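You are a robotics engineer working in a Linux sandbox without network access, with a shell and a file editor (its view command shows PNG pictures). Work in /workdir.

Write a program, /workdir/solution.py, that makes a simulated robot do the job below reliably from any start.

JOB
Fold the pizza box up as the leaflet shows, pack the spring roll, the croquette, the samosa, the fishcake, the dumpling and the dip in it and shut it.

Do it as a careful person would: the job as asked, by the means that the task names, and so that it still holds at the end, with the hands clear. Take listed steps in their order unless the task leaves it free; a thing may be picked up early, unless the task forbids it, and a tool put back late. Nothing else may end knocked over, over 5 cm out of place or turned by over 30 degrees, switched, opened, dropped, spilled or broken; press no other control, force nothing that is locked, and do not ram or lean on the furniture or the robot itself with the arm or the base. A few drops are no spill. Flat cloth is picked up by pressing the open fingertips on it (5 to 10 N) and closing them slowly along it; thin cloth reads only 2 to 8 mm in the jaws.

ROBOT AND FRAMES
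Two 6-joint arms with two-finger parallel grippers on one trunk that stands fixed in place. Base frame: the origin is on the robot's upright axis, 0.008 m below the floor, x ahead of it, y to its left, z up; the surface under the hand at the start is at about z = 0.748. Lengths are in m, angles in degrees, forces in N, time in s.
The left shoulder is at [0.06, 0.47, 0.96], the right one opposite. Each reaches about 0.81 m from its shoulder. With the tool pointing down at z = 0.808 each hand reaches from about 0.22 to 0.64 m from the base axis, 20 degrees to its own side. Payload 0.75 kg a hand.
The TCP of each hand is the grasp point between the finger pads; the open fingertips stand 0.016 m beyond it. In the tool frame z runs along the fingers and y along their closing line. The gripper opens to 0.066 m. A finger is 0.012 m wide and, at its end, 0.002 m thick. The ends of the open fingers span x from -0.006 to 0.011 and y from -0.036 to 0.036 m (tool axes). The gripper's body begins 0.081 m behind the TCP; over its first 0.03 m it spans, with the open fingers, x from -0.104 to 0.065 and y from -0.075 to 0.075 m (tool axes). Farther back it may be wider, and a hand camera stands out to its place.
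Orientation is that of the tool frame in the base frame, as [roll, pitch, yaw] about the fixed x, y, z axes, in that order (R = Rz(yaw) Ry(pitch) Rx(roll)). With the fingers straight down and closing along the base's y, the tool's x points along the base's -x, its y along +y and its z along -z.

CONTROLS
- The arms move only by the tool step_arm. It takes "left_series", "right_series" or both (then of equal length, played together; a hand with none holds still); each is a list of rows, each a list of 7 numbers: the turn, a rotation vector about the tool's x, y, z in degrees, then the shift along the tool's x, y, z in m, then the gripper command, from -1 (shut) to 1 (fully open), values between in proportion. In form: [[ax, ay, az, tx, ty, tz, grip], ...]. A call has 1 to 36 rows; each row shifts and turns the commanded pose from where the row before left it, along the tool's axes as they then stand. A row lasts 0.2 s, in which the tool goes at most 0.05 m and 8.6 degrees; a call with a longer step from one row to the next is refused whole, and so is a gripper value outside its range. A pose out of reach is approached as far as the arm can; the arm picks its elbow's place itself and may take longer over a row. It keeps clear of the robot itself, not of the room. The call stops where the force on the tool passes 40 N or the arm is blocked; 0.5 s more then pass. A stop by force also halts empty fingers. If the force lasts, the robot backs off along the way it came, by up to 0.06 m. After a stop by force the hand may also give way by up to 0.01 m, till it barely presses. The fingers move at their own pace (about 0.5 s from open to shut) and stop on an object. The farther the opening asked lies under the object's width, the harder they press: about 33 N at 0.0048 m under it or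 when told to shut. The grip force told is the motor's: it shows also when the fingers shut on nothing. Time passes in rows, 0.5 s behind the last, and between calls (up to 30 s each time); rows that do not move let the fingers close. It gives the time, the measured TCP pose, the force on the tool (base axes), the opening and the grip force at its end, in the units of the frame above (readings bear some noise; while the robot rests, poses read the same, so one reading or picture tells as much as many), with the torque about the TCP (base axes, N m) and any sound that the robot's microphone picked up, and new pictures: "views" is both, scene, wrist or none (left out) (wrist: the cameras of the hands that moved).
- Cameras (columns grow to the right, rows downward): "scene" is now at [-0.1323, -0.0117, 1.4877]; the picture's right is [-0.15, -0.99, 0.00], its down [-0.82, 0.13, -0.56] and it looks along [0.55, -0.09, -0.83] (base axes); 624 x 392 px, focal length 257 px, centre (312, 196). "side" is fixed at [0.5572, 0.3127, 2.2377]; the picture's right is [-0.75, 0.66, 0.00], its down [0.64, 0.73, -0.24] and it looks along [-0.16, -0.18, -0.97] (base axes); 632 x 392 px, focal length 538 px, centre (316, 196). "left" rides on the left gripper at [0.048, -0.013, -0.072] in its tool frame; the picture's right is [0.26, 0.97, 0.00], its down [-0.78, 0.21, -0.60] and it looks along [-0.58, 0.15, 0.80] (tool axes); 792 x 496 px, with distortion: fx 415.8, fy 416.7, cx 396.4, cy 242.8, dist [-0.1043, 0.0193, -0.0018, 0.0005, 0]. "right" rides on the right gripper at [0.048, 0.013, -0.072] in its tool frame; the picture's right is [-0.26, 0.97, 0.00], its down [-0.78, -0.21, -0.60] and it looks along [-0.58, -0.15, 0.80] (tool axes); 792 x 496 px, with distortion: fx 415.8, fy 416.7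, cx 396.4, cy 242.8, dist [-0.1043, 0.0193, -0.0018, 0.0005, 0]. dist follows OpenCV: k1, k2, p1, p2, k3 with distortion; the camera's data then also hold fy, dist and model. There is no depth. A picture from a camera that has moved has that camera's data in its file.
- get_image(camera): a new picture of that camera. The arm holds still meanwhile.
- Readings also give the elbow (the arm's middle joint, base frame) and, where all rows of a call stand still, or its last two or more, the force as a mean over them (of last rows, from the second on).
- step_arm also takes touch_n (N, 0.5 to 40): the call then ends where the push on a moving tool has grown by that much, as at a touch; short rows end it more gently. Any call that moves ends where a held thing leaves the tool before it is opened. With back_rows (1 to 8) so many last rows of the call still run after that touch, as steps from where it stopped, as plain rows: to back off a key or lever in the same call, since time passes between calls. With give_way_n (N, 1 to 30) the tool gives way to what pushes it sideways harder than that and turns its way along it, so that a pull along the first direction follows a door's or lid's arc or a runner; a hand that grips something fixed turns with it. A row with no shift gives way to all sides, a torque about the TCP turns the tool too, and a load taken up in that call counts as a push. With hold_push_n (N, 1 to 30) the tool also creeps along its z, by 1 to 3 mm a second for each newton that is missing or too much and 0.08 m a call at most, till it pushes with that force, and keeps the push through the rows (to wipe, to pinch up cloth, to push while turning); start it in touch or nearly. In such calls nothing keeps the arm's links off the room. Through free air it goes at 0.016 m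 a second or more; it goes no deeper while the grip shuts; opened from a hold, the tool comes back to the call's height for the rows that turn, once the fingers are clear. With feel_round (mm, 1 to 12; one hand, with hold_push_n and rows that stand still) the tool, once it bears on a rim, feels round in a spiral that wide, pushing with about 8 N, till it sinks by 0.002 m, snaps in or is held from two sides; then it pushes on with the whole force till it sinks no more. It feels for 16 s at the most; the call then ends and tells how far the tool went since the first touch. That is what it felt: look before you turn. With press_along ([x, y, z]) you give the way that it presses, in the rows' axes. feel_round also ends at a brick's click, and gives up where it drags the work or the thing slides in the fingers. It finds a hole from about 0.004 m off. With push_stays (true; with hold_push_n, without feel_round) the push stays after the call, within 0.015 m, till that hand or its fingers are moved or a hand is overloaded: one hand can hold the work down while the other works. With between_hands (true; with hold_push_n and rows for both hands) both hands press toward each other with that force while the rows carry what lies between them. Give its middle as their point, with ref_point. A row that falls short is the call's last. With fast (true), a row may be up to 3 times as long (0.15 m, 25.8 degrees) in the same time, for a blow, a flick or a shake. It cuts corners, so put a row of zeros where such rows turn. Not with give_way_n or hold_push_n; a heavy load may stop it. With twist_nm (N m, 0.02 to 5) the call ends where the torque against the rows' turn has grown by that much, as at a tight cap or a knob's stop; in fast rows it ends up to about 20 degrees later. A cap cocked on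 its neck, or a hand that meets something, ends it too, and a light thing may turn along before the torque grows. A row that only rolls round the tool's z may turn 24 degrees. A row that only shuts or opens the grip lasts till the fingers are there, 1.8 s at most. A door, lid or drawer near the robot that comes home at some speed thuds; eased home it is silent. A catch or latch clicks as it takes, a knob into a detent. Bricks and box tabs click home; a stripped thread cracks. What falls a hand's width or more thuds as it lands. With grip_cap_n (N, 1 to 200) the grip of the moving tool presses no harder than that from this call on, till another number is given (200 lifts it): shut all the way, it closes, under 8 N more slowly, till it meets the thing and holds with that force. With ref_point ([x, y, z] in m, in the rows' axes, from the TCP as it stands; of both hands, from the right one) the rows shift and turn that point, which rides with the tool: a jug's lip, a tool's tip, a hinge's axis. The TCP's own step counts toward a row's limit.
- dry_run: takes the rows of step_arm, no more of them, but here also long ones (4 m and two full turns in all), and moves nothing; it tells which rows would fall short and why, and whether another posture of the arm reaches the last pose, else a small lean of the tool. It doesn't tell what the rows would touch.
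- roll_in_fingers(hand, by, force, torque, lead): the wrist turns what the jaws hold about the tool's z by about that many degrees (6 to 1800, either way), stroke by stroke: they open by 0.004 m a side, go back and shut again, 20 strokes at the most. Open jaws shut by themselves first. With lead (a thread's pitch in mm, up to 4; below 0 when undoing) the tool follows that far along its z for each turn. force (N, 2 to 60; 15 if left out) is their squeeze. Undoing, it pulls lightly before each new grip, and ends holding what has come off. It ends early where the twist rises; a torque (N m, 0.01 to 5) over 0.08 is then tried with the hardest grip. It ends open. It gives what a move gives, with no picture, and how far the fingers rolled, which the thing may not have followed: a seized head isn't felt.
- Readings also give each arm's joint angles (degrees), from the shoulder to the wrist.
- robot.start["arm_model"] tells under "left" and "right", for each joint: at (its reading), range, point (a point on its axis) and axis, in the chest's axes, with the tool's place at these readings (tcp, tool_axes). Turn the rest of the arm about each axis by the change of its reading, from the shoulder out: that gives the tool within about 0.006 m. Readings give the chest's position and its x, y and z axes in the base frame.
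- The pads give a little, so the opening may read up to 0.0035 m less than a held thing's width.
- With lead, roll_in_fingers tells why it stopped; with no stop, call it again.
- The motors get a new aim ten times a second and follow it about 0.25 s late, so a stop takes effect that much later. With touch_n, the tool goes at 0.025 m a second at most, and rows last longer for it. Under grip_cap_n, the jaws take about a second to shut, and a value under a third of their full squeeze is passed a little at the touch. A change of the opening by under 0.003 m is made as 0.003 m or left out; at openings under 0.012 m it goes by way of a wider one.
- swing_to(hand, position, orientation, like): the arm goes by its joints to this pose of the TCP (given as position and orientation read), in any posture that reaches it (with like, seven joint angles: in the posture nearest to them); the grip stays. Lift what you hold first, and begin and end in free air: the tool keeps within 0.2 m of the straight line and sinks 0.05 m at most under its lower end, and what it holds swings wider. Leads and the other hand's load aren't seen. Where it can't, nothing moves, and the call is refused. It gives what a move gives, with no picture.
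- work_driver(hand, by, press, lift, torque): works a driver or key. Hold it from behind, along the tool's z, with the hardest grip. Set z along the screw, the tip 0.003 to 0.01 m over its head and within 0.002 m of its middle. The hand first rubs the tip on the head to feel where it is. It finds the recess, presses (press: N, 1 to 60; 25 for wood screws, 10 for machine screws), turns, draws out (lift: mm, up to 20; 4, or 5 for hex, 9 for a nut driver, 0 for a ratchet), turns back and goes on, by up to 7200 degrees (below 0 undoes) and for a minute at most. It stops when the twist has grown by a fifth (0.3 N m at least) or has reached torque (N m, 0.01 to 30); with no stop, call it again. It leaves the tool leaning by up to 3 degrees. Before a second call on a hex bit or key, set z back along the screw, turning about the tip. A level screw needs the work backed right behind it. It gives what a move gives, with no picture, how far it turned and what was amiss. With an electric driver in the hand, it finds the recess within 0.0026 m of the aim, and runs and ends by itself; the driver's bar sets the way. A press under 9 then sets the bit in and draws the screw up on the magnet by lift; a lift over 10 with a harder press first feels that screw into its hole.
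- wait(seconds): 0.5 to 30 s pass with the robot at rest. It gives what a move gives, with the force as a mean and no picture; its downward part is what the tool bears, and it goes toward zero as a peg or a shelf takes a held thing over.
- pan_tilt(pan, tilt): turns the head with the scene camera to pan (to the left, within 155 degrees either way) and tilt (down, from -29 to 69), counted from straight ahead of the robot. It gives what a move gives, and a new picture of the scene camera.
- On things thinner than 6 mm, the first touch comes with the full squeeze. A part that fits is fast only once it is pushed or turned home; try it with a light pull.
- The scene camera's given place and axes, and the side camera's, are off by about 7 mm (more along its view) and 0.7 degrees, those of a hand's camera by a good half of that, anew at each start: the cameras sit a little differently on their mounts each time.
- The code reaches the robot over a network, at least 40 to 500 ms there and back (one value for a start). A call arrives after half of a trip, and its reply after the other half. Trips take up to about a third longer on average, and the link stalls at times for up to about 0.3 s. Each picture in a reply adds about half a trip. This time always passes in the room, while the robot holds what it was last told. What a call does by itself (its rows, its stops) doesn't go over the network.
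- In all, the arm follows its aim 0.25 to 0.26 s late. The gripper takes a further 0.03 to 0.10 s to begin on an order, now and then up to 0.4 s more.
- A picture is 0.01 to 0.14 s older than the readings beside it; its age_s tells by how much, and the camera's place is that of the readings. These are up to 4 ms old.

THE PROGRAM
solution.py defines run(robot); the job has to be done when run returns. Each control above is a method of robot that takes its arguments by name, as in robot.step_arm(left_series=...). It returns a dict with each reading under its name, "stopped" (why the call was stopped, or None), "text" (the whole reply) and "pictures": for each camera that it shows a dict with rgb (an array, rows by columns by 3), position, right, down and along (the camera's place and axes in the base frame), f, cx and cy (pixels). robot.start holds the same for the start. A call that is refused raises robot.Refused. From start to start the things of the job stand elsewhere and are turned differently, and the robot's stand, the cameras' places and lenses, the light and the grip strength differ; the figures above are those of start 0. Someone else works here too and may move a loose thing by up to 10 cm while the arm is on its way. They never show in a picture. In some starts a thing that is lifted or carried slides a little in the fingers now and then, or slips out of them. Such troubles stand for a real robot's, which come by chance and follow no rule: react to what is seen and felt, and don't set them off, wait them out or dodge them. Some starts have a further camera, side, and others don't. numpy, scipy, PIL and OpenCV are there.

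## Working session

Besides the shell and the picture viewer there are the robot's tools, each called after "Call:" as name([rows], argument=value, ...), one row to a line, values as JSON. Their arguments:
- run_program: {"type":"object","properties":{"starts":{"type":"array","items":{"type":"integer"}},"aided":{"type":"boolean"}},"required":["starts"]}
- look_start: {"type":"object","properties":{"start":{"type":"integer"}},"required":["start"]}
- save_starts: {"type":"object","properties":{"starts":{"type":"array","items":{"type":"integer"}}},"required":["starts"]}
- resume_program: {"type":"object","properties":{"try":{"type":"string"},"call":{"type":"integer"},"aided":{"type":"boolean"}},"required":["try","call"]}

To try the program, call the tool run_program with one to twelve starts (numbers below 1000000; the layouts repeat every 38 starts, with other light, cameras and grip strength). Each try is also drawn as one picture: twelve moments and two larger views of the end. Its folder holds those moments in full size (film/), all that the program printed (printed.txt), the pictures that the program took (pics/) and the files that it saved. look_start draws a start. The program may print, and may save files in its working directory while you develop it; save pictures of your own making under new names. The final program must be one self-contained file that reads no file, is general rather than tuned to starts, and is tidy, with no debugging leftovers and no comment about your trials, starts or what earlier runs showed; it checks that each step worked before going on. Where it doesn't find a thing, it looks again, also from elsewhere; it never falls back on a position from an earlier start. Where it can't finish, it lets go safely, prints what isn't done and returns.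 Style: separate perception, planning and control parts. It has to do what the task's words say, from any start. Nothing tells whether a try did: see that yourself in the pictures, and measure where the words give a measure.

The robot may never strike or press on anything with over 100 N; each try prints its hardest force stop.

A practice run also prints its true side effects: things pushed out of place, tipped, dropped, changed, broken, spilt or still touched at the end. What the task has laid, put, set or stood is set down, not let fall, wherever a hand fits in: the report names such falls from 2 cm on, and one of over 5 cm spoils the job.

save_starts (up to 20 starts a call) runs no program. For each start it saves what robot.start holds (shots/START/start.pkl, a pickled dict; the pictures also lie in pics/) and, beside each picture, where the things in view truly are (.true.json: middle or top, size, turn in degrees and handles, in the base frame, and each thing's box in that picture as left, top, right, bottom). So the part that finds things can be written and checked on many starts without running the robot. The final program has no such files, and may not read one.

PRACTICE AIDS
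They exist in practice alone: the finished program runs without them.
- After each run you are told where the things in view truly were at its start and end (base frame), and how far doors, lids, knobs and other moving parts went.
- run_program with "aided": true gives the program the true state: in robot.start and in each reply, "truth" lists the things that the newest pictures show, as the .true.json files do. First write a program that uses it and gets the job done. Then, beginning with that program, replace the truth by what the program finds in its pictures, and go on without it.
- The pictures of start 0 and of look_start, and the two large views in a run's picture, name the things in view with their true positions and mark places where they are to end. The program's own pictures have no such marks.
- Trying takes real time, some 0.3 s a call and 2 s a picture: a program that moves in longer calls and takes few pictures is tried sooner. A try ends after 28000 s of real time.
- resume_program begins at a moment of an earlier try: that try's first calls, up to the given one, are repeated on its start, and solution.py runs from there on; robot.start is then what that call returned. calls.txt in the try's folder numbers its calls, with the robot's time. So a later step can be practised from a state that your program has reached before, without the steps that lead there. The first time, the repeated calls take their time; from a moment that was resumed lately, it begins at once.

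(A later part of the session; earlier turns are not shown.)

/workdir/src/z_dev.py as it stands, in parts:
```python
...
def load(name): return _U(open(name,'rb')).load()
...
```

```bash
cd /workdir && cat runs/101_start413/out.txt | cut -c1-170 | grep -v "MOVE None" | head -75; cat dev/sim.py
```

```text
[26] share board 0.92 0.60
[26] share leaflet 0.86 0.61
[60] foods 0 spr80:? cro89:? sam89:? fis86:? dum88:? dip90:?
[64] look 0 box 382 202 y2.5
[64] survey box 382 202 y2.5 leaf 577 143 -10 off [ 0.2  0.3 -0.1 -2.4  0.6  1.6] [ 0.3  0.2  0.4 -2.2  1.4 -2.3] di sa cr du fi sp
[64] CK 0 t=143 real=158
[69] look 1 box 380 202 y2.6
[69] ready l[fbe,0,0,-1] l[fs,0.1,9,1]
[86] [-2 g60.6 f5 F17][5 g59.0 f6 F20][13 g58.5 f7 F20][21 g58.2 f5 F17][29 g55.6 f7 F14][38 g55.6 f6 F16]
[94] look 2 box 382 203 y2.8 fbe=22
[99] look 3 box 382 203 y2.8
[99] ready l[fs,0.1,9,1]
[110] STOPPED stopped in row 5 (left hand): the held thing left the tool; the commanded pose is now the measured one
[113] [-2 g61.9 f12 F16][5 g61.1 f11 F16][13 g51.0 f0 F15][21 g46.3 f13 F18][29 g35.6 f0 F11][38 g24.2 f0 F12]
[121] look 4 box 377 201 y4.2 fs=1
[121] ready l[fs,0.1,9,1]
[136] STOPPED stopped in row 6 (left hand): the held thing left the tool; the commanded pose is now the measured one
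[139] [-2 g56.4 f10 F13][5 g52.3 f12 F13][13 g48.1 f9 F15][21 g46.0 f13 F15][29 g35.4 f0 F9][38 g23.9 f0 F12]
[147] look 5 box 368 198 y6.9 fs=3
[147] ready l[fs,0.1,9,1]
[160] STOPPED stopped in row 6 (left hand): the held thing left the tool; the commanded pose is now the measured one
[163] [-2 g61.6 f12 F18][5 g60.8 f13 F20][13 g59.8 f12 F21][21 g49.4 f0 F16][29 g39.5 f0 F9][38 g27.8 f0 F11]
[171] look 6 box 362 198 y8.3 fs=5
[171] ready l[fs,0.1,9,1]
[185] [-2 g60.8 f12 F14][5 g59.0 f12 F16][13 g58.0 f13 F18][21 g48.6 f1 F17][29 g46.3 f13 F17][38 g46.3 f13 F19]
[193] look 7 box 357 197 y9.6 fs=13
[198] look 8 box 357 197 y9.6
[198] ready l[fs,0,0,1]
[210] [-1 g62.4 f12 F17][6 g60.3 f12 F19][14 g59.3 f13 F21][22 g52.5 f6 F17][30 g46.3 f7 F16][38 g46.3 f13 F20]
[218] look 9 box 352 196 y9.3 fs=29
[218] ready l[fs,0,0,1]
[231] [-1 g53.8 f9 F18][6 g46.3 f5 F17][14 g38.7 f6 F13][22 g32.0 f9 F15][30 g31.7 f6 F16][38 g31.2 f5 F24]
[239] look 10 box 348 194 y9.6 fs=50
[244] look 11 box 347 194 y9.6
[244] ready l[fs,0,0,1]
[249] grip gap 0.007
[258] look 12 box 339 188 y8.0 fs=62
[258] ready l[fs,0,0,1]
[264] grip gap 0.0036
[273] look 13 box 347 185 y8.9 fs=84
[273] MOVE l[fs,-0.05,0,1] to 438 275 -24
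[278] look 14 box 347 184 y8.9
[294] look 15 box 437 271 y-23.1 fs=84
[299] look 16 box 439 270 y-22.9
[299] ready l[nbe,0,0,1] l[ns,-0.1,-9,1]
[313] [-2 g59.3 f6 F13][5 g58.8 f7 F11][13 g58.5 f6 F9][21 g55.9 f6 F12][29 g55.9 f6 F11][38 g55.6 f6 F16]
[321] look 17 box 440 271 y-21.9 nbe=20
[326] look 18 box 439 272 y-21.9
[326] ready l[ns,-0.1,-9,1]
[341] [-2 g59.0 f13 F20][5 g58.8 f12 F24][13 g58.0 f12 F22][21 g52.5 f8 F17][29 g46.0 f12 F11][38 g46.0 f12 F15]
[349] look 19 box 438 268 y-23.1 ns=13
[354] look 20 box 435 267 y-23.0
[354] ready l[ns,0.04,0,-1]
[366] [-1 g60.8 f13 F23][6 g59.8 f13 F21][14 g58.8 f12 F22][22 g52.0 f6 F15][30 g46.5 f7 F13][38 g46.3 f12 F13]
[374] look 21 box 439 266 y-23.0 ns=18
[379] look 22 box 439 265 y-22.9
[379] ready l[ns,0,0,-1]
[387] STOPPED stopped in row 6 (left hand): the force on the tool passed its limit at 40 N (the readings are from after the 
[387] EXC [('fold_sides', 2142), ('pry_up', 2124), ('pry_once', 2104), ('lean_to', 2083), ('move', 1751), ('follow', 1716)] Setback('the left arm was stopped in row 6 (le
[398] look 23 box 455 264 y-21.5 ns=17
[403] look 24 box 458 262 y-21.3
[403] ready l[ns,0,0,1]
[416] [-1 g54.3 f9 F19][6 g52.3 f13 F21][14 g46.0 f8 F20][22 g39.5 f5 F13][30 g38.2 f12 F11][38 g32.0 f12 F16]
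[424] look 25 box 460 263 y-21.4 ns=33
[424] ready l[ns,0,0,1]
[436] [-1 g50.7 f3 F20][6 g40.3 f0 F21][14 g32.0 f0 F18][22 g31.2 f0 F17][30 g33.0 f3 F14][38 g32.8 f2 F13]
[444] look 26 box 467 264 y-20.1 ns=49
[444] EXC [('fold_sides', 2142), ('pry_up', 2124), ('get_ready', 1967)] Setback('the box could not be brought to a place where the hands can work on it')
[455] look 27 box 468 264 y-20.2
[455] EXC [('fold_sides', 2142), ('pry_up', 2124), ('get_ready', 1967)] Setback('the box could not be brought to a place where the hands can work on it')
[463] look 28 box 467 265 y-20.2
[463] EXC [('fold_sides', 2142), ('pry_up', 2124), ('get_ready', 1967)] Setback('the box could not be brought to a place where the hands can work on it')
[471] look 29 box 468 264 y-20.2
[471] EXC [('fold_sides', 2142), ('pry_up', 2124), ('get_ready', 1967)] Setback('the box could not be brought to a place where the hands can work on it')
[479] look 30 box 468 265 y-20.2
exec(open('/workdir/dev/lib.py').read())
from multiprocessing import Pool
def one(s):
    w=offline_world(s); P=Planner(w,Calibration()); t0=time.time(); boxes=[w.box]; out=f'{s}: '
    m=lambda t:P.rate(t,w.box.frame[None]).max(); order=P.sides_in_order()
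    A=[x for n in order for x in((n[0],ear_lift_task(n),{n:12}),(n[0].upper(),pry_task(n),{n:45}),('o',side_fold_task(n),{n:85}))]+[('e',ear_task(n),{n:90}) for n in EARS]
    A+=[('R',front_task(),dict.fromkeys(FRONT,90)),('L',back_wall_task(),{'back wall':35,'lid':5})]+[('w',wing_task(n,35,5),{n:90}) for n in WINGS]+[('f',flap_task(35,5),{'back wall':30,'lid':10,'lid flap':75}),('P',None,{}),('C',closing_task(),{})]
    def move(tasks):
        try: way,path=P.find_move(tasks)
        except Setback: way=None
        if way is None: return '<FAIL>'
        w.update_box(w.box.placed(path[-1])); boxes.append(w.box); return ' %s%s,%d] '%('[' if standing_sides(w.box) else 'SLIDE[',mm(place(path[-1])[:2]/10).replace(' ',','),round(yaw_of(path[-1])))
    for i,(n,t,after) in enumerate(A):
        if n=='P':
            tasks=[closing_task()]+[reach_task(f.slot) for f in reversed(FOODS.values())]
            if not all(P.choose(t) for t in tasks): out+=move(tasks)
            out+='{'
            for name in FOODS:
                for k in range(3):
                    try: st=FoodPlanner(P,name).next_stage()
                    except Setback: out+='<FAIL>'; del w.foods[name]; break
                    w.foods[name]=st.goal; d=np.linalg.norm(place(inverse(w.box.frame)@st.goal)[:2]-FOODS[name].slot); out+=st.side[0]+'%d'%round(np.degrees(np.arccos(-st.grip[2,2])))
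                    if d<0.02: break
                    out+='>' if not w.in_box(st.goal) else '~'
            out+='}'; continue
        if P.choose(t) is None: out+=move([a[1] for a in A[i:-2]] or [t])
        out+=n+(str(int(m(t)*10)) if m(t)<0.3 else ''); w.box=w.box.folded(after)
    return out+' %ds'%(time.time()-t0),plan_pic(w,boxes,0.62 if len(S)>8 else 1.5)
if __name__=='__main__':
    S=[int(a) for a in sys.argv[1:]] or range(38); R=[r for r in Pool(2).imap(one,S) if not print(r[0],flush=True)]; sheet([r[1] for r in R],8 if len(S)>8 else 3,labels=S)
```

View /workdir/runs/101_start413/film.png

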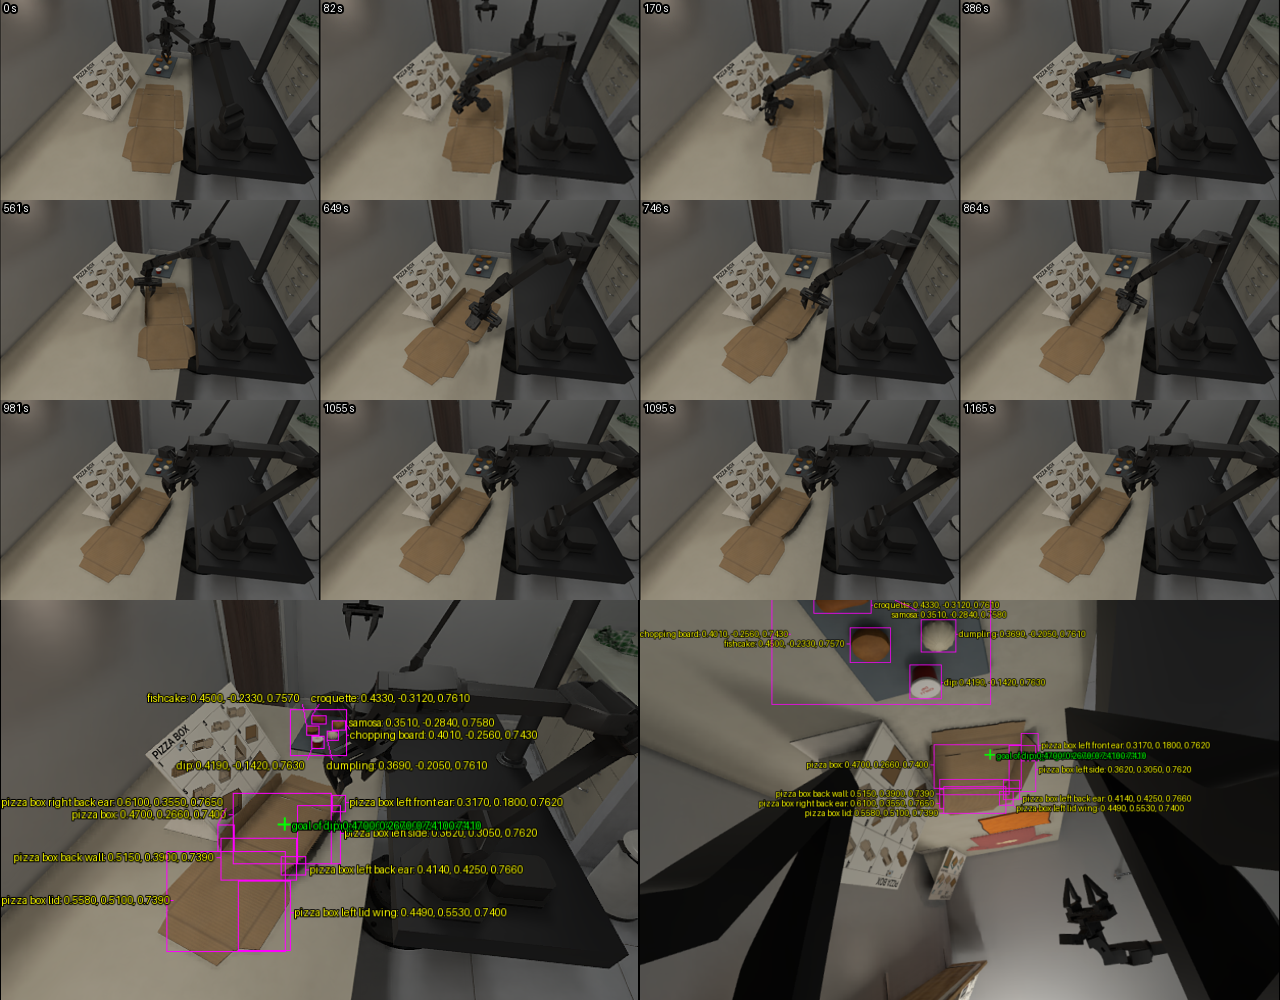

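View /workdir/runs/101_start395/film.png

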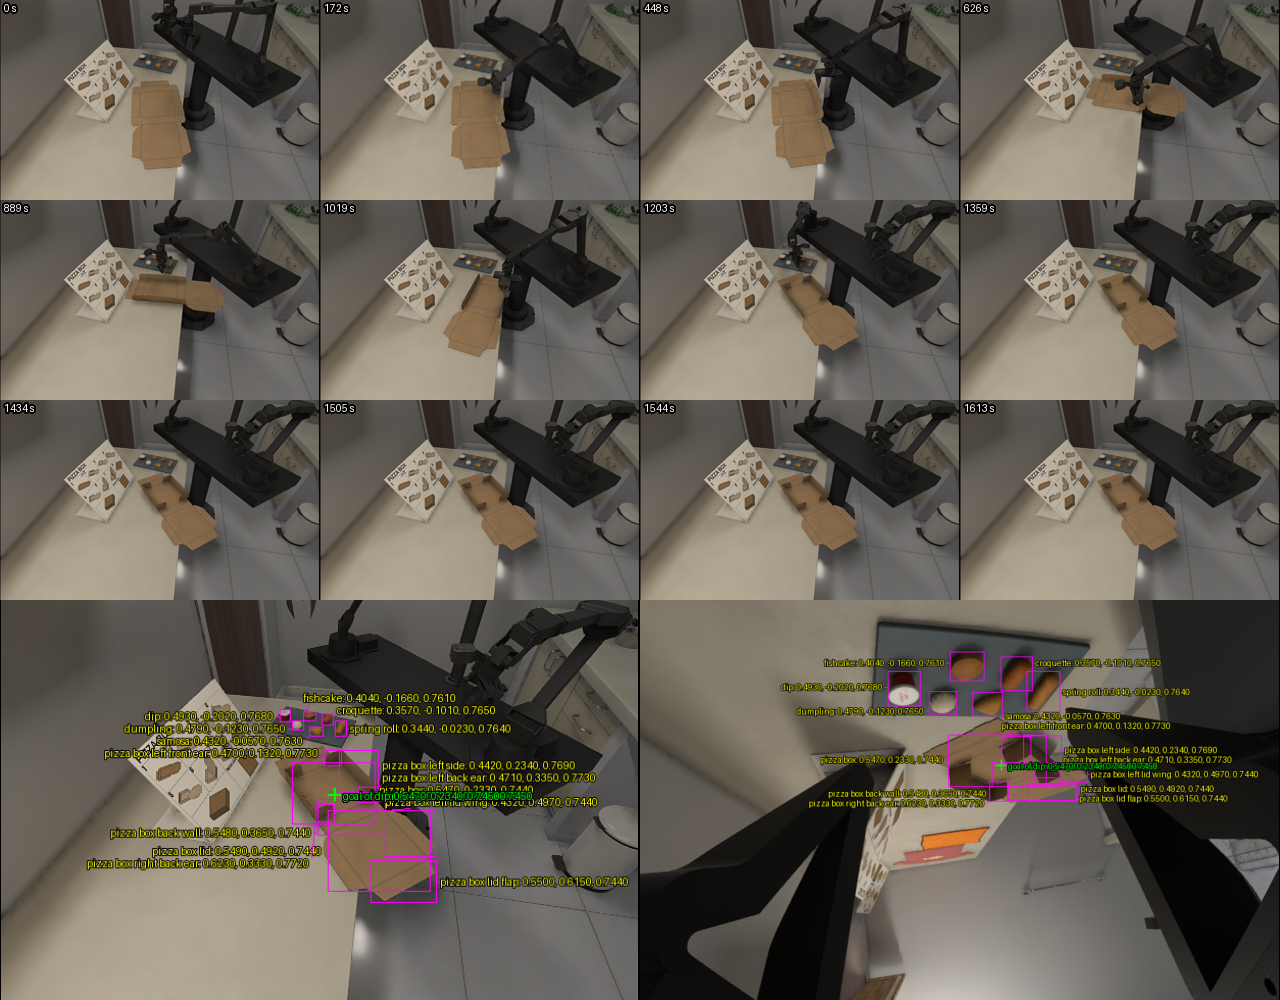

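```bash
cd /workdir && cat src/b_model.py; ls dev; python3 -c "
import pickle; print(pickle.load(open('dev/worlds.pkl','rb')).keys())"
```

```text
# ===========================================================================
# Model: the robot
# ===========================================================================
# Hand poses are those of the point midway between the fingertips, with the tool's axes.

HANDS = ("left", "right")
OTHER = {"left": "right", "right": "left"}
SIGN = {"left": 1, "right": -1, "near": -1, "far": 1}
SHOULDER = {side: np.array([0.06, 0.47 * SIGN[side], 0.96]) for side in HANDS}
UPPER_ARM, FOREARM = np.array([0.0595, 0, 0.3]), 0.3
CROOK = np.degrees(np.arctan2(UPPER_ARM[0], UPPER_ARM[2]))
TIP = shift(0.0027, 0, 0.016)  # the fingertips in the tool frame
WRIST_TO_TIP = shift(z=0.1997) @ TIP
FULL_GAP = 0.066
DOWN = turn(Y, 180)
JOINT_LOW = np.array([-170, -100, CROOK + 12, -170, 10, -174])  # short of the stops and of singular postures
JOINT_HIGH = np.array([170, 69.5, 172, 170, 125, 174])
JOINT_STOPS = np.array([174.5, 69.8, 177, 174.5, 125.7, 174.5])
CAMERA_MOUNT = {side: shift(0.0457, -0.0127 * SIGN[side], -0.0885)
                @ axes((-0.5767, 0.1527 * SIGN[side], 0.8026), np.array([0.2559 * SIGN[side], 0.9667, 0]))
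                for side in HANDS}

# Balls (x, y, z, radius) that fill the hand; those of a finger ride on its jaw.
FINGER_BALLS = np.array([(0, 0.001, -0.003, 0.003), (0, 0.002, -0.015, 0.006)] + [
    (s * x, y, z, r) for s in (1, -1)
    for x, y, z, r in ((0.007, 0.005, -0.03, 0.007), (0.011, 0.01, -0.046, 0.009), (0.015, 0.015, -0.066, 0.013))])
HAND_BALLS = np.vstack([
    FINGER_BALLS, FINGER_BALLS * [1, -1, 1, 1],
    [(x, s * y, z, 0.014) for x in (-0.012, 0.012) for s in (1, -1) for y, z in ((0.025, -0.1), (0.064, -0.108))],
    [(0.051, 0.012, -0.101, 0.013), (0.051, -0.012, -0.101, 0.013), (-0.092, 0, -0.136, 0.03),
     (-0.02, 0, -0.136, 0.033), (0, 0, -0.175, 0.043), (0, 0, -0.216, 0.04)]])
BALL_JAW = np.r_[np.repeat([0.5, -0.5], len(FINGER_BALLS)), np.zeros(len(HAND_BALLS) - 2 * len(FINGER_BALLS))]
LINK_SHARES = np.linspace(0, 1, 7)[1:, None]
BALL_RADII = np.r_[HAND_BALLS[:, 3], np.full(2 * len(LINK_SHARES), 0.042)]

PLATFORM = Solid.prism([(-0.18, 0.77), (0.18, 0.77), (0.18, 0.809), (0.179, 0.81), (-0.18, 0.81)], -0.62, 0.62).at(turn(X, 90))
ROBOT_BODY = [PLATFORM] + [Solid.prism(circle(radius, 8) + SHOULDER[side][:2], 0.8, top)
                           for side in HANDS for radius, top in ((0.105, 0.9), (0.06, 1.0))]


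def arm_chain(side, q):
    """Elbow, wrist and hand pose at the joint angles q."""
    q = np.moveaxis(q, -1, 0)
    elbow = shift(*SHOULDER[side]) @ turn(Z, q[0]) @ turn(Y, q[1]) @ shift(*UPPER_ARM)
    wrist = elbow @ turn(Y, q[2]) @ shift(z=FOREARM)
    return place(elbow), place(wrist), wrist @ turn(Z, q[3]) @ turn(Y, q[4]) @ turn(Z, q[5]) @ WRIST_TO_TIP


def forward(side, q):
    return arm_chain(side, q)[2]


def joints_for(side, hand):
    """Elbow-up joint angles for a hand pose; beyond its reach the elbow comes out overstretched."""
    x, y, z = np.moveaxis(place(hand @ inverse(WRIST_TO_TIP)) - SHOULDER[side], -1, 0)
    upper = np.linalg.norm(UPPER_ARM)
    cosine = (x * x + y * y + z * z - upper ** 2 - FOREARM ** 2) / (2 * upper * FOREARM)
    bend = np.arccos(np.clip(cosine, -1, 1)) - np.arccosh(np.maximum(cosine, 1))
    lean = np.arctan2(np.hypot(x, y), z) - np.arctan2(FOREARM * np.sin(bend), upper + FOREARM * np.cos(bend))
    waist, lean, bend = np.degrees([np.arctan2(y, x), lean, bend])
    m = turn(Y, -lean - bend) @ turn(Z, -waist) @ hand
    wrist = np.degrees([np.arctan2(m[..., 1, 2], m[..., 0, 2]), np.arccos(np.clip(m[..., 2, 2], -1, 1)),
                        np.arctan2(m[..., 2, 1], -m[..., 2, 0])])
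    return np.stack([waist, lean - CROOK, bend + CROOK, *wrist], -1)


def hand_balls(hand, gap):
    return apply(hand, HAND_BALLS[:, :3] + np.multiply.outer(gap, BALL_JAW)[..., None] * Y)


def arm_balls(side, q, gap):
    """Middles of the balls of BALL_RADII: hand, forearm and upper arm."""
    elbow, wrist, hand = arm_chain(side, q)
    links = [a[..., None, :] + LINK_SHARES * (b - a)[..., None, :] for a, b in ((wrist, elbow), (elbow, SHOULDER[side]))]
    return np.concatenate([hand_balls(hand, gap), *links], -2)


def read_joints(reply, side):
    """Joint angles that go with the hand pose which the motors report."""
    roll, pitch, yaw = reply[f"{side}_orientation"]
    return joints_for(side, flat_pose(*reply[f"{side}_position"], yaw) @ turn(Y, pitch) @ turn(X, roll) @ TIP)


# ===========================================================================
# Model: the box
# ===========================================================================
# The box frame lies in the middle of the floor panel, half way through the card, with y
# toward the lid and x away from the robot. Outlines are given as on the flat blank.

CARD = 0.003
HALF_WIDTH, HALF_LENGTH, WALL_HEIGHT = 0.1015, 0.1067, 0.0514
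Panel = namedtuple("Panel", "parent crease width outline solid")


def box_panels():
    panels = {}

    def add(name, parent, crease, outward, outline):
        outline = np.array(outline)[ConvexHull(outline).vertices]
        panels[name] = Panel(parent, shift(*crease) @ axes(Z, outward), ((outline - crease) @ outward[:2]).max(),
                             outline, Solid.prism(outline, -CARD / 2, CARD / 2))

    def across(name, parent, outward, inner, outer):
        add(name, parent, (0, inner[1]), outward, [(s * x, y) for x, y in (inner, outer) for s in (1, -1)])

    across("floor", None, Y, (HALF_WIDTH, -HALF_LENGTH), (HALF_WIDTH, HALF_LENGTH))
    across("front wall", "floor", -Y, (0.103, -HALF_LENGTH), (0.103, -0.1578))
    across("wall top", "front wall", -Y, (0.103, -0.1578), (0.0985, -0.1644))
    across("inner wall", "wall top", -Y, (0.0985, -0.1644), (0.0965, -0.2127))
    across("back wall", "floor", Y, (0.102, HALF_LENGTH), (0.102, 0.158))
    across("lid", "back wall", Y, (0.0965, 0.158), (0.0965, 0.36))
    across("lid flap", "lid", Y, (0.093, 0.36), (0.083, 0.403))
    for name in "near", "far":
        s = np.array([SIGN[name], 1])
        add(f"{name} tab", "inner wall", s * (0.056, -0.2127), -Y,
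            s * [(0.038, -0.2127), (0.041, -0.2155), (0.072, -0.2155), (0.075, -0.2127)])
        add(f"{name} side", "floor", s * (HALF_WIDTH, 0), s[0] * X,
            s * [(HALF_WIDTH, -0.1032), (0.1529, -0.1032), (0.1529, 0.1032), (HALF_WIDTH, 0.1032)])
        for end, e in ("front", s * (1, -1)), ("back", s):
            add(f"{name} {end} ear", f"{name} side", e * (0.1285, 0.1032), e[1] * Y,
                e * [(0.1055, 0.1032), (0.1515, 0.1032), (0.1515, 0.1415), (0.142, 0.1612), (0.1055, 0.1612)])
        add(f"{name} wing", "lid", s * (0.0965, 0.273), s[0] * X,
            s * [(0.0965, 0.163), (0.113, 0.1695), (0.122, 0.178), (0.132, 0.193), (0.141, 0.21),
                 (0.141, 0.337), (0.0965, 0.3535)])
    return panels


PANELS = box_panels()
BLANK_OUTLINES = [panel.outline for panel in PANELS.values()]
SIDES = ("near side", "far side")
EARS = ("near front ear", "far front ear", "near back ear", "far back ear")
FRONT = ("front wall", "wall top", "inner wall")
BACK = ("back wall", "lid")
LID = (*BACK, "lid flap")
WINGS = ("far wing", "near wing")


def carried_by(names):
    """The named panels and all that hang on them."""
    found = set(names)
    for name, panel in PANELS.items():
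        if panel.parent in found:
            found.add(name)
    return found


class Box:
    """Where the box is and how far each panel is folded at its crease."""

    def __init__(self, frame, angles=None):
        self.frame = frame
        self.angles = dict.fromkeys(PANELS, 0.0) | (angles or {})

    def folded(self, angles):
        return Box(self.frame, self.angles | angles)

    def placed(self, frame):
        return Box(frame, self.angles)

    def crease(self, name, angle):
        """Frame in the middle of a crease: x runs out along the panel when folded by the angle, z is its inner face."""
        panel = PANELS[name]
        return self.panel_frame(panel.parent) @ panel.crease @ turn(-Y, angle)

    def panel_frame(self, name):
        """Takes a panel's points from the flat blank to the base frame."""
        if name == "floor":
            return self.frame
        return self.crease(name, self.angles[name]) @ inverse(PANELS[name].crease)

    @cached_property
    def frames(self):
        return np.stack(np.broadcast_arrays(*[self.panel_frame(name) for name in PANELS]), -3)

    @property
    def centre_of_mass(self):
        middles = [apply(frame, at_height(outline, 0)).mean(0) for frame, outline in zip(self.frames, BLANK_OUTLINES)]
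        return np.average(middles, axis=0, weights=[ConvexHull(outline).volume for outline in BLANK_OUTLINES])

    @cached_property
    def solids(self):
        return [panel.solid.at(frame) for panel, frame in zip(PANELS.values(), self.frames)]


# ===========================================================================
# Model: the other things (frames on the surface that they stand on)
# ===========================================================================

BOARD_OUTLINE, BOARD_HEIGHT = rectangle(0.095, 0.155), 0.01
BOARD = Solid.prism(BOARD_OUTLINE, -0.05, BOARD_HEIGHT)

# The leaflet is a tent. Its frame lies in the middle of the printed face's foot, with x into the tent.
LEAFLET = Solid.prism([(0, 0), (0.193, 0), (0.0965, 0.265)], -0.21, 0.21).at(turn(X, 90))
LEAFLET_FACE = turn(Y, 20) @ axes(-X, -Y)
LEAFLET_PICTURES = [rectangle(0.0358, 0.0358) + (0.0998, 0.0493),
                    np.array([(-0.0903, 0.0135), (-0.0447, 0.0505), (-0.0443, 0.0675), (-0.108, 0.0935),
                              (-0.154, 0.058), (-0.1545, 0.0405)]),
                    np.array([(0.153, 0.1265), (0.1875, 0.1515), (0.138, 0.1705), (0.1015, 0.1455)])]


# A food's outline and height, the share of its height where it is widest, its colour (red over blue and over green,
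# as logarithms, against the table's), the turn after which it looks the same, the turn from one good grip to the next,
# the jaws' gap in such a grip, and its place in the box.
Food = namedtuple("Food", "outline height widest tint period grip_step gap slot")


def rounded_bar(length, width):
    ends = circle(width / 2) @ turn(Z, 15)[:2, :2] * (0.6, 1.035)
    return ends + np.sign(ends) * (length / 2 - 0.29 * width, 0)


def rounded_triangle(radius):
    return circle(radius, 9)[:, ::-1] * np.tile([[1], [0.67], [0.67]], (3, 1))


FOODS = {
    "spring roll": Food(rounded_bar(0.085, 0.027), 0.024, 0.5, (0.8, 0.31), 180, 180, 0.023, (-0.052, 0.035)),
    "croquette": Food(rounded_bar(0.056, 0.029), 0.026, 0.5, (1.0, 0.43), 180, 180, 0.028, (0.052, 0.02)),
    "samosa": Food(rounded_triangle(0.0305), 0.02, 0.5, (0.8, 0.24), 120, 60, 0.048, (0.004, 0.056)),
    "fishcake": Food(circle(0.0245), 0.018, 0.5, (0.8, 0.34), 1, 30, 0.046, (0.0, -0.004)),
    "dumpling": Food(circle(0.0225), 0.026, 0.45, (0.04, 0.0), 1, 30, 0.036, (0.038, -0.046)),
    "dip": Food(circle(0.0225), 0.031, 1.0, (-0.12, 0.0), 1, 30, 0.038, (-0.038, -0.046)),
}
FOOD_SOLIDS = {name: Solid.prism(food.outline, -0.02, food.height) for name, food in FOODS.items()}


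class World:
    """What is known of the things on the table."""

    def __init__(self, box, board, leaflet):
        self.box, self.board, self.leaflet = box, board, leaflet
        self.foods = {}  # frames by name
        self.table_map = None

    @property
    def table_height(self):
        return self.board[2, 3]

    def solids(self):
        return self.box.solids + [FOOD_SOLIDS[name].at(frame) for name, frame in self.foods.items()]

    def in_box(self, frame):
        return all(abs(place(inverse(self.box.frame) @ frame)[:2]) < HALF_WIDTH)

    def on_surface(self, frame):
        """The frame brought to the height of what lies under it."""
        on_board = all(abs(place(inverse(self.board) @ frame)[:2]) < BOARD_OUTLINE.max(0))
        return shift(z=self.table_height + (BOARD_HEIGHT if on_board else CARD * self.in_box(frame)) - frame[2, 3]) @ frame

    def update_box(self, box):
        """What lies in the box has moved with it."""
        motion = box.frame @ inverse(self.box.frame)
        self.foods |= {name: motion @ frame for name, frame in self.foods.items() if self.in_box(frame)}
        self.box = box


avg.png
base0.py
cal.pkl
camlib.py
cl.py
cmd.py
curve.py
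dry.py
ed.py
end.py
fin.py
fit0.py
fit1.py
fit2.py
fl.py
fp.py
fric.py
ftest.py
geo.py
ident.py
ident2.py
ident3.py
ident4.py
ident5.py
ident6.py
ims.py
lay.py
lclr.py
leaf.py
leaf2.py
leaf3.py
lib.py
lk.py
lmove.py
m_survey.py
orthos.py
reg.py
sg.py
sides.py
sim.py
stands.py
stops.py
tips.py
tips2.py
tm.py
why.py
worlds.pkl
worlds.py
dict_keys([0, 1, 2, 3, 4, 5, 6, 7, 8, 9, 10, 11, 12, 13, 14, 15, 16, 17, 18, 19, 20, 21, 22, 23, 24, 25, 26, 27, 28, 29, 30, 31, 32, 33, 34, 35, 36, 37, 129, 204, 271, 43, 53, 90, 91, 96, 77, 81, 1096, 1091, 1129, 1271, 2091, 2129, 2271])
```

```bash
cd /workdir && cat dev/stands.py dev/worlds.py dev/why.py; python3 dev/stands.py 2>&1 | tail -50
```

```text
exec(open('/workdir/dev/lib.py').read())
def boxof(s):
    T=things(s); b=T.get('pizza box')
    return None if b is None else flat_pose(*b['centre'],b['yaw'])
same=[]
for s in sorted((int(x) for x in os.listdir("shots")),key=lambda s:(s%38,s)):
    if s<38 or s<int(sys.argv[1]): continue
    A,B=boxof(s%38),boxof(s)
    if B is None: print(s,s%38,'no box',list(things(s))[:3]); continue
    D=A@inverse(B)
    if is_near(A,B,0.025,2): same.append(s)
    else: print(s,s%38,'box',mm(place(B)[:2]),round(yaw_of(B)),'robot moved',mm(place(D)),round(yaw_of(D)))
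print('same',same)
exec(open('/workdir/dev/lib.py').read())
from multiprocessing import Pool
src=open('/workdir/src/c_see.py').read(); exec(src[src.index('def find_things'):src.index('def map_table')].replace('0.33','-9'))
def one(s):
    r=pickle.load(open(f'/workdir/shots/{s}/start.pkl','rb')); cal=Calibration(); V=[View(r,c,cal) for c in CAMERAS]; F={v.camera:match_fingers([v]) for v in V[:2]}; V=[View(r,c,cal) for c in CAMERAS]; T=things(s); b=T['pizza box']; c=T.get('chopping board'); z=b['centre'][2]-0.0015
    if c is None: learn_table_colour(V); B=find_things(V,z).board; c=dict(centre=place(B),yaw=yaw_of(B))
    w=World(Box(flat_pose(*b['centre'],b['yaw'])),flat_pose(*c['centre'][:2],z,c['yaw']),None)
    c2=Calibration(); v2=View(r|{'pictures':{'scene':r['pictures']['side']}},'scene',c2); learn_table_colour([v2]+[View(r,c,c2) for c in HANDS],w); learn_table_colour(V,w); best=[]
    for VV in ([v2],[V[2]],V+[v2],V[:2]):
        try: w.leaflet=find_things(VV,z).leaflet
        except Setback: continue
        best.append((np.concatenate([match_edges(v,v.eye,w,['leaflet'],0.012,1).weights for v in (V[0],V[2],v2)]).sum(),w.leaflet))
    sc,w.leaflet=max(best,key=lambda p:p[0]); w.table_map=map_table(V+[v2],w); foods={n:flat_pose(*T[n]['centre'][:2],z+0.01,T[n]['yaw']) for n in FOODS if n in T}
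    if s in(0,9,16,19,21,22,23,31,32): print(s,mm(place(w.leaflet)[:2]),round(yaw_of(w.leaflet)-b['yaw']),round(sc,1),len(foods),end=' | ',flush=True)
    return w.box.frame,w.board,w.leaflet,w.table_map,foods
if __name__=='__main__':
    cv2.setNumThreads(1); R=Pool(2).map(one,range(38),1); pickle.dump(R,open('/workdir/dev/worlds.pkl','wb'))
exec(open('/workdir/dev/lib.py').read())
def why(P,way,F):
    poses=F@way.keys; q=joints_for(way.side,poses); m=np.minimum(q-JOINT_LOW,JOINT_HIGH-q); k,j=np.unravel_index(m.argmin(),m.shape); r=[(m.min()/10,'q%d@%d'%(j+1,k))]; balls=arm_balls(way.side,q,way.gap)
    if abs(np.diff(q,axis=0)).max()>170: r.append((-1,'wrap'))
    for n,(s,mg) in zip(['leaf','board']+list(P.world.foods)+['plat','lb','lb2','rb','rb2'],P.things()+[(s,0.016) for s in ROBOT_BODY]):
        d=(s.distance(balls)-BALL_RADII)[:,:(-6 if mg==0.016 else None)]-mg; k,j=np.unravel_index(d.argmin(),d.shape); r.append((d.min()/0.02,'%s@%d,b%d'%(n,k,j)))
    if len(way.footing): r.append(((P.on_map(0,apply(F,way.footing)).min()-0.006)/0.02,'foot'))
    if len(way.sweep): r.append(((P.card_room(apply(F,way.sweep))-0.004)/0.015,'sweep'))
    return sorted(r)
def explain(P,task,frames,n=2):
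    room=P.box_room(frames); frames=frames[room>0]; print(len(frames),'frames'); frames=frames[::max(1,len(frames)//150)]; R=[]
    for F in frames:
        W={w:why(P,w,F) for w in set().union(*task)}
        o=max(task,key=lambda o:min(W[w][0] for w in o)); R.append((min(W[w][0][0] for w in o),mm(place(F)[:2]),round(yaw_of(F)),[(wayname(w),['%.1f %s'%x for x in W[w][:3] if x[0]<0.5]) for w in o]))
    for r in sorted(R,key=lambda r:-r[0])[:n]: print(*r[1:])
def grid(w,yaws=range(-48,49,8)):
    x,y,yaw=np.reshape(np.meshgrid(np.arange(0.3,0.55,0.012),np.arange(0.1,0.4,0.0125),yaws),(3,-1)); return flat_pose(x,y,w.box.frame[2,3],yaw)
Traceback (most recent call last):
  File "/workdir/dev/stands.py", line 7, in <module>
    if s<38 or s<int(sys.argv[1]): continue
                     ~~~~~~~~^^^
IndexError: list index out of range
```

```bash
cd /workdir && rm -f /tmp/m.png; OMP_NUM_THREADS=1 timeout 570 python3 dev/sim.py 91 271 96 1091 1271 1096
```

```text
91: <FAIL>f-78<FAIL>F-8<FAIL>o-9<FAIL>n0<FAIL>N1<FAIL>o-8 [59,21,-40] e [54,26,-48] ee<FAIL>e-10<FAIL>R-39 [51,17,0] Lw2wf<FAIL>{l0l21l15r0>l0r0>l15r0>l0}<FAIL>C-68 73s
271: n2N<FAIL>o-4 [55,24,48] fFo [59,29,-28] e0 [55,29,-44] e2e2<FAIL>e-10<FAIL>R-48 [50,19,0] Lwwf<FAIL>{l21l21r15>l15r15>l15r15>l15r15>l15}<FAIL>C-69 41s
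96: n2N1o [34,36,8] fFo [35,40,0] e0e1e1e1<FAIL>R-46 [40,24,0] Lwwf<FAIL>{l0l15l15r0>l0r15>l0r0>l0}<FAIL>C-63 33s
1091: nN<FAIL>o-8 [49,14,48] fFo<FAIL>e-10<FAIL>e-10<FAIL>e-10<FAIL>e-10<FAIL>R-57 [51,17,0] Lwwf<FAIL>{l15l28l33r0>l15r0>l15r0>l15}<FAIL>C-68 55s
1271: n2N<FAIL>o-4 [54,21,48] fFo [56,25,-40] e2 [54,25,-48] ee [54,25,-4] e2<FAIL>R-34 [49,17,0] Lwwf<FAIL>{l21l29r15>l15r15>l15r15>l15r15>l15}<FAIL>C-62 35s
1096: n2N1o [36,31,-8] fFoe2eee [34,29,-16] R [38,24,0] Lwwf [33,20,-8] {l0l28l25r0>l0r15>l0r25}C 8s
```

```bash
cd /workdir && python3 dev/stands.py 38 2>&1 | tail -50; for f in runs/*_start*/printed.txt; do :; done; ls runs/101_start395 | grep -v jpg
```

```text
115 1 box 318 288 16 robot moved 10 -100 10 0
153 1 box 318 288 16 robot moved 10 -100 11 0
191 1 box 318 288 16 robot moved 10 -100 6 0
43 5 box 386 220 -13 robot moved -50 50 -17 0
271 5 box 636 309 -58 robot moved 105 -398 -14 45
90 14 box 406 276 7 robot moved -51 -48 -6 0
204 14 box 403 176 7 robot moved -48 52 -10 0
53 15 box 345 194 20 robot moved 182 303 -18 -45
91 15 box 626 273 -25 robot moved -63 -77 -1 0
129 15 box 633 203 -25 robot moved -70 -7 -16 0
167 15 box 626 274 -25 robot moved -63 -78 -5 0
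205 15 box 626 273 -25 robot moved -63 -77 -12 0
243 15 box 626 273 -25 robot moved -63 -77 -1 0
281 15 box 626 274 -25 robot moved -63 -78 -9 0
96 20 box 405 352 -13 robot moved -47 -53 -16 0
210 20 box 405 352 -13 robot moved -47 -53 -17 0
151 37 box 361 222 -13 robot moved 10 99 -13 0
189 37 box 361 222 -13 robot moved 10 99 -8 0
227 37 box 361 222 -13 robot moved 10 99 -10 0
same [38, 39, 229, 119, 157, 195, 233, 82, 83, 84, 85, 86, 87, 88, 89, 128, 166, 92, 93, 94, 95, 58, 134, 172, 248, 286, 97, 98, 99, 100, 101, 102, 103, 104, 105, 106, 107, 108, 109, 110, 111, 112, 113]
calls.txt
ck_0.pkl
ck_1.pkl
ck_2.pkl
ck_end.pkl
film
film.png
flooks.pkl
log.pkl
looks.pkl
out.txt
pics
printed.txt
solution.py
survey.pkl
```

View /tmp/m.png

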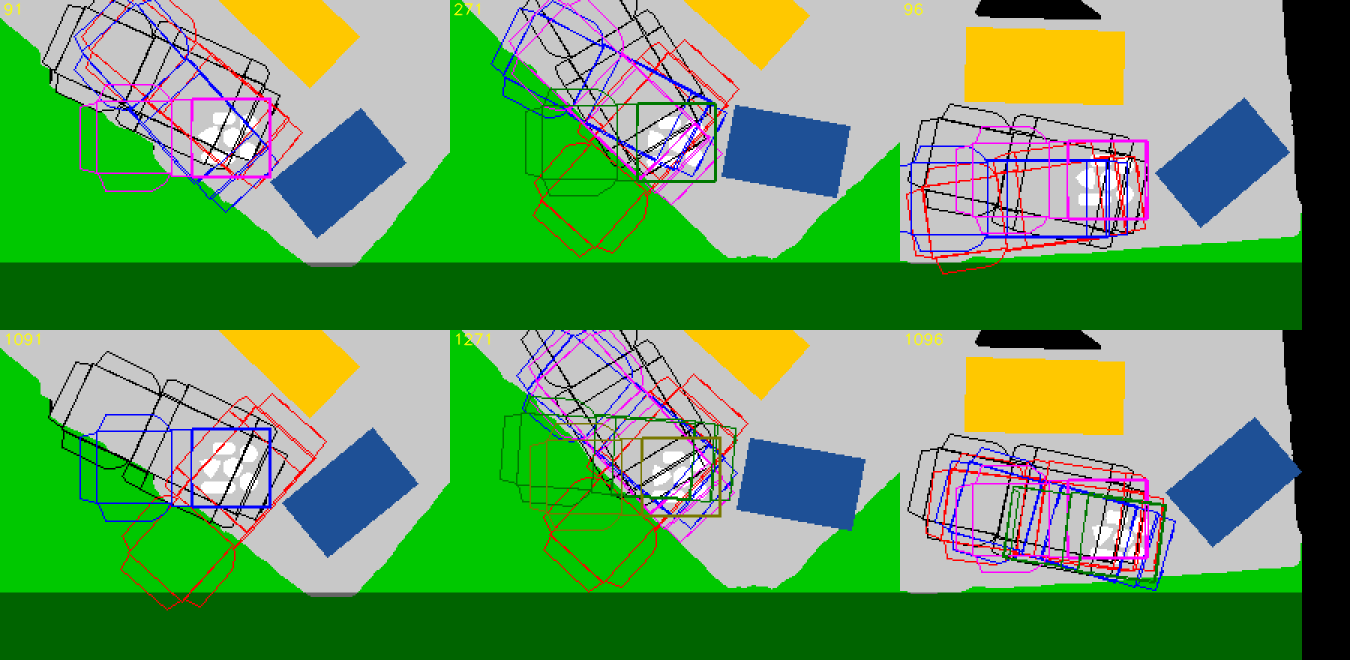

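```bash
cd /workdir && rm -f /tmp/m.png; OMP_NUM_THREADS=1 timeout 570 python3 dev/sim.py 15 2091 2129 2271 81 129
```

```text
15: nN SLIDE[48,21,-25] o [50,16,48] fFo [50,22,-48] eee [49,22,-16] e [50,19,-40] R2 [49,16,0] Lwwf [44,9,-16] {l21l31l33r25r15r15}C 12s
2091: nN SLIDE[46,24,-25] o [53,24,48] fFo [46,22,-32] eeee [50,19,-40] R [51,15,0] Lwwf [39,4,0] {r15r21r25r15r15r0}C 11s
2129: <FAIL>f-68 SLIDE[39,0,-25] Fo [46,0,-40] nNoeee [48,7,8] e<FAIL>R-35Lwwf [43,2,-8] {r15r21r33r15r15r0}C 13s
2271: n2N<FAIL>o-4 [51,17,48] fFo [49,20,-48] eee [34,1,-16] eRLwwf{r15r15r15r0r0r0}C 24s
81: nN<FAIL>o-6 [55,25,48] f2Fo [57,29,-28] e0 [54,30,-36] e0 [56,29,-28] e2<FAIL>e-10<FAIL>R-44 [50,19,0] Lw2wf<FAIL>{l25l21r15>l15r15>l15r15>l15r15>l15}<FAIL>C-69 43s
129: <FAIL>f-85<FAIL>F-91<FAIL>o-76<FAIL>n-8<FAIL>N-8<FAIL>o-8 [59,22,-48] e<FAIL>e-10e [53,15,16] e<FAIL>R-51L2w2w2f2 [48,10,-12] {l15r0>l21r0>l15r0>l15r0>l15r25}C 78s
```

View /tmp/m.png

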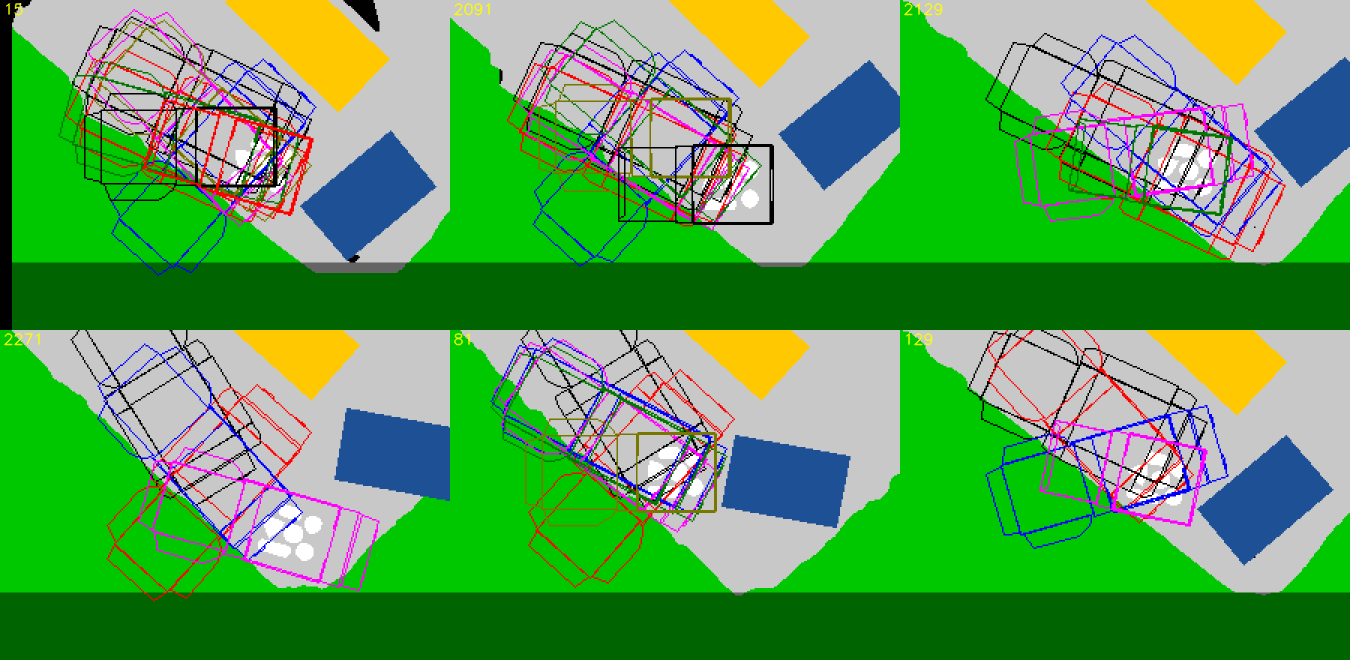

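```bash
cd /workdir && cat dev/lk.py; rm -f /tmp/m.png; python3 dev/lk.py 101_413 26
```

```text
exec(open('/workdir/dev/lib.py').read())
d=rundir(sys.argv[1]); cal,w,looks=load(d+'/looks.pkl'); ims=[]; sc=float(sys.argv[2])
for i in sys.argv[3:]:
    i,_,c=i.partition(':'); l=looks[int(i)]; w.box=Box(*(l['result'] or (l['frame'],l['angles'])))
    ims+=[overlay(revive(d,v,cal),w,names=PANELS,scale=sc) for k,v in enumerate(l['views']) if not c or str(k) in c]
sheet(ims,min(3,len(ims)))Traceback (most recent call last):
  File "/workdir/dev/lk.py", line 6, in <module>
    sheet(ims,min(3,len(ims)))
    ~~~~~^^^^^^^^^^^^^^^^^^^^^
  File "<string>", line 15, in sheet
ValueError: max() iterable argument is empty
```

View /tmp/m.png

```text
The path /tmp/m.png does not exist. Please provide a valid path.
```

```bash
cd /workdir && rm -f /tmp/m.png; python3 dev/lk.py 101_413 0.8 26
```

```text
(no output)
```

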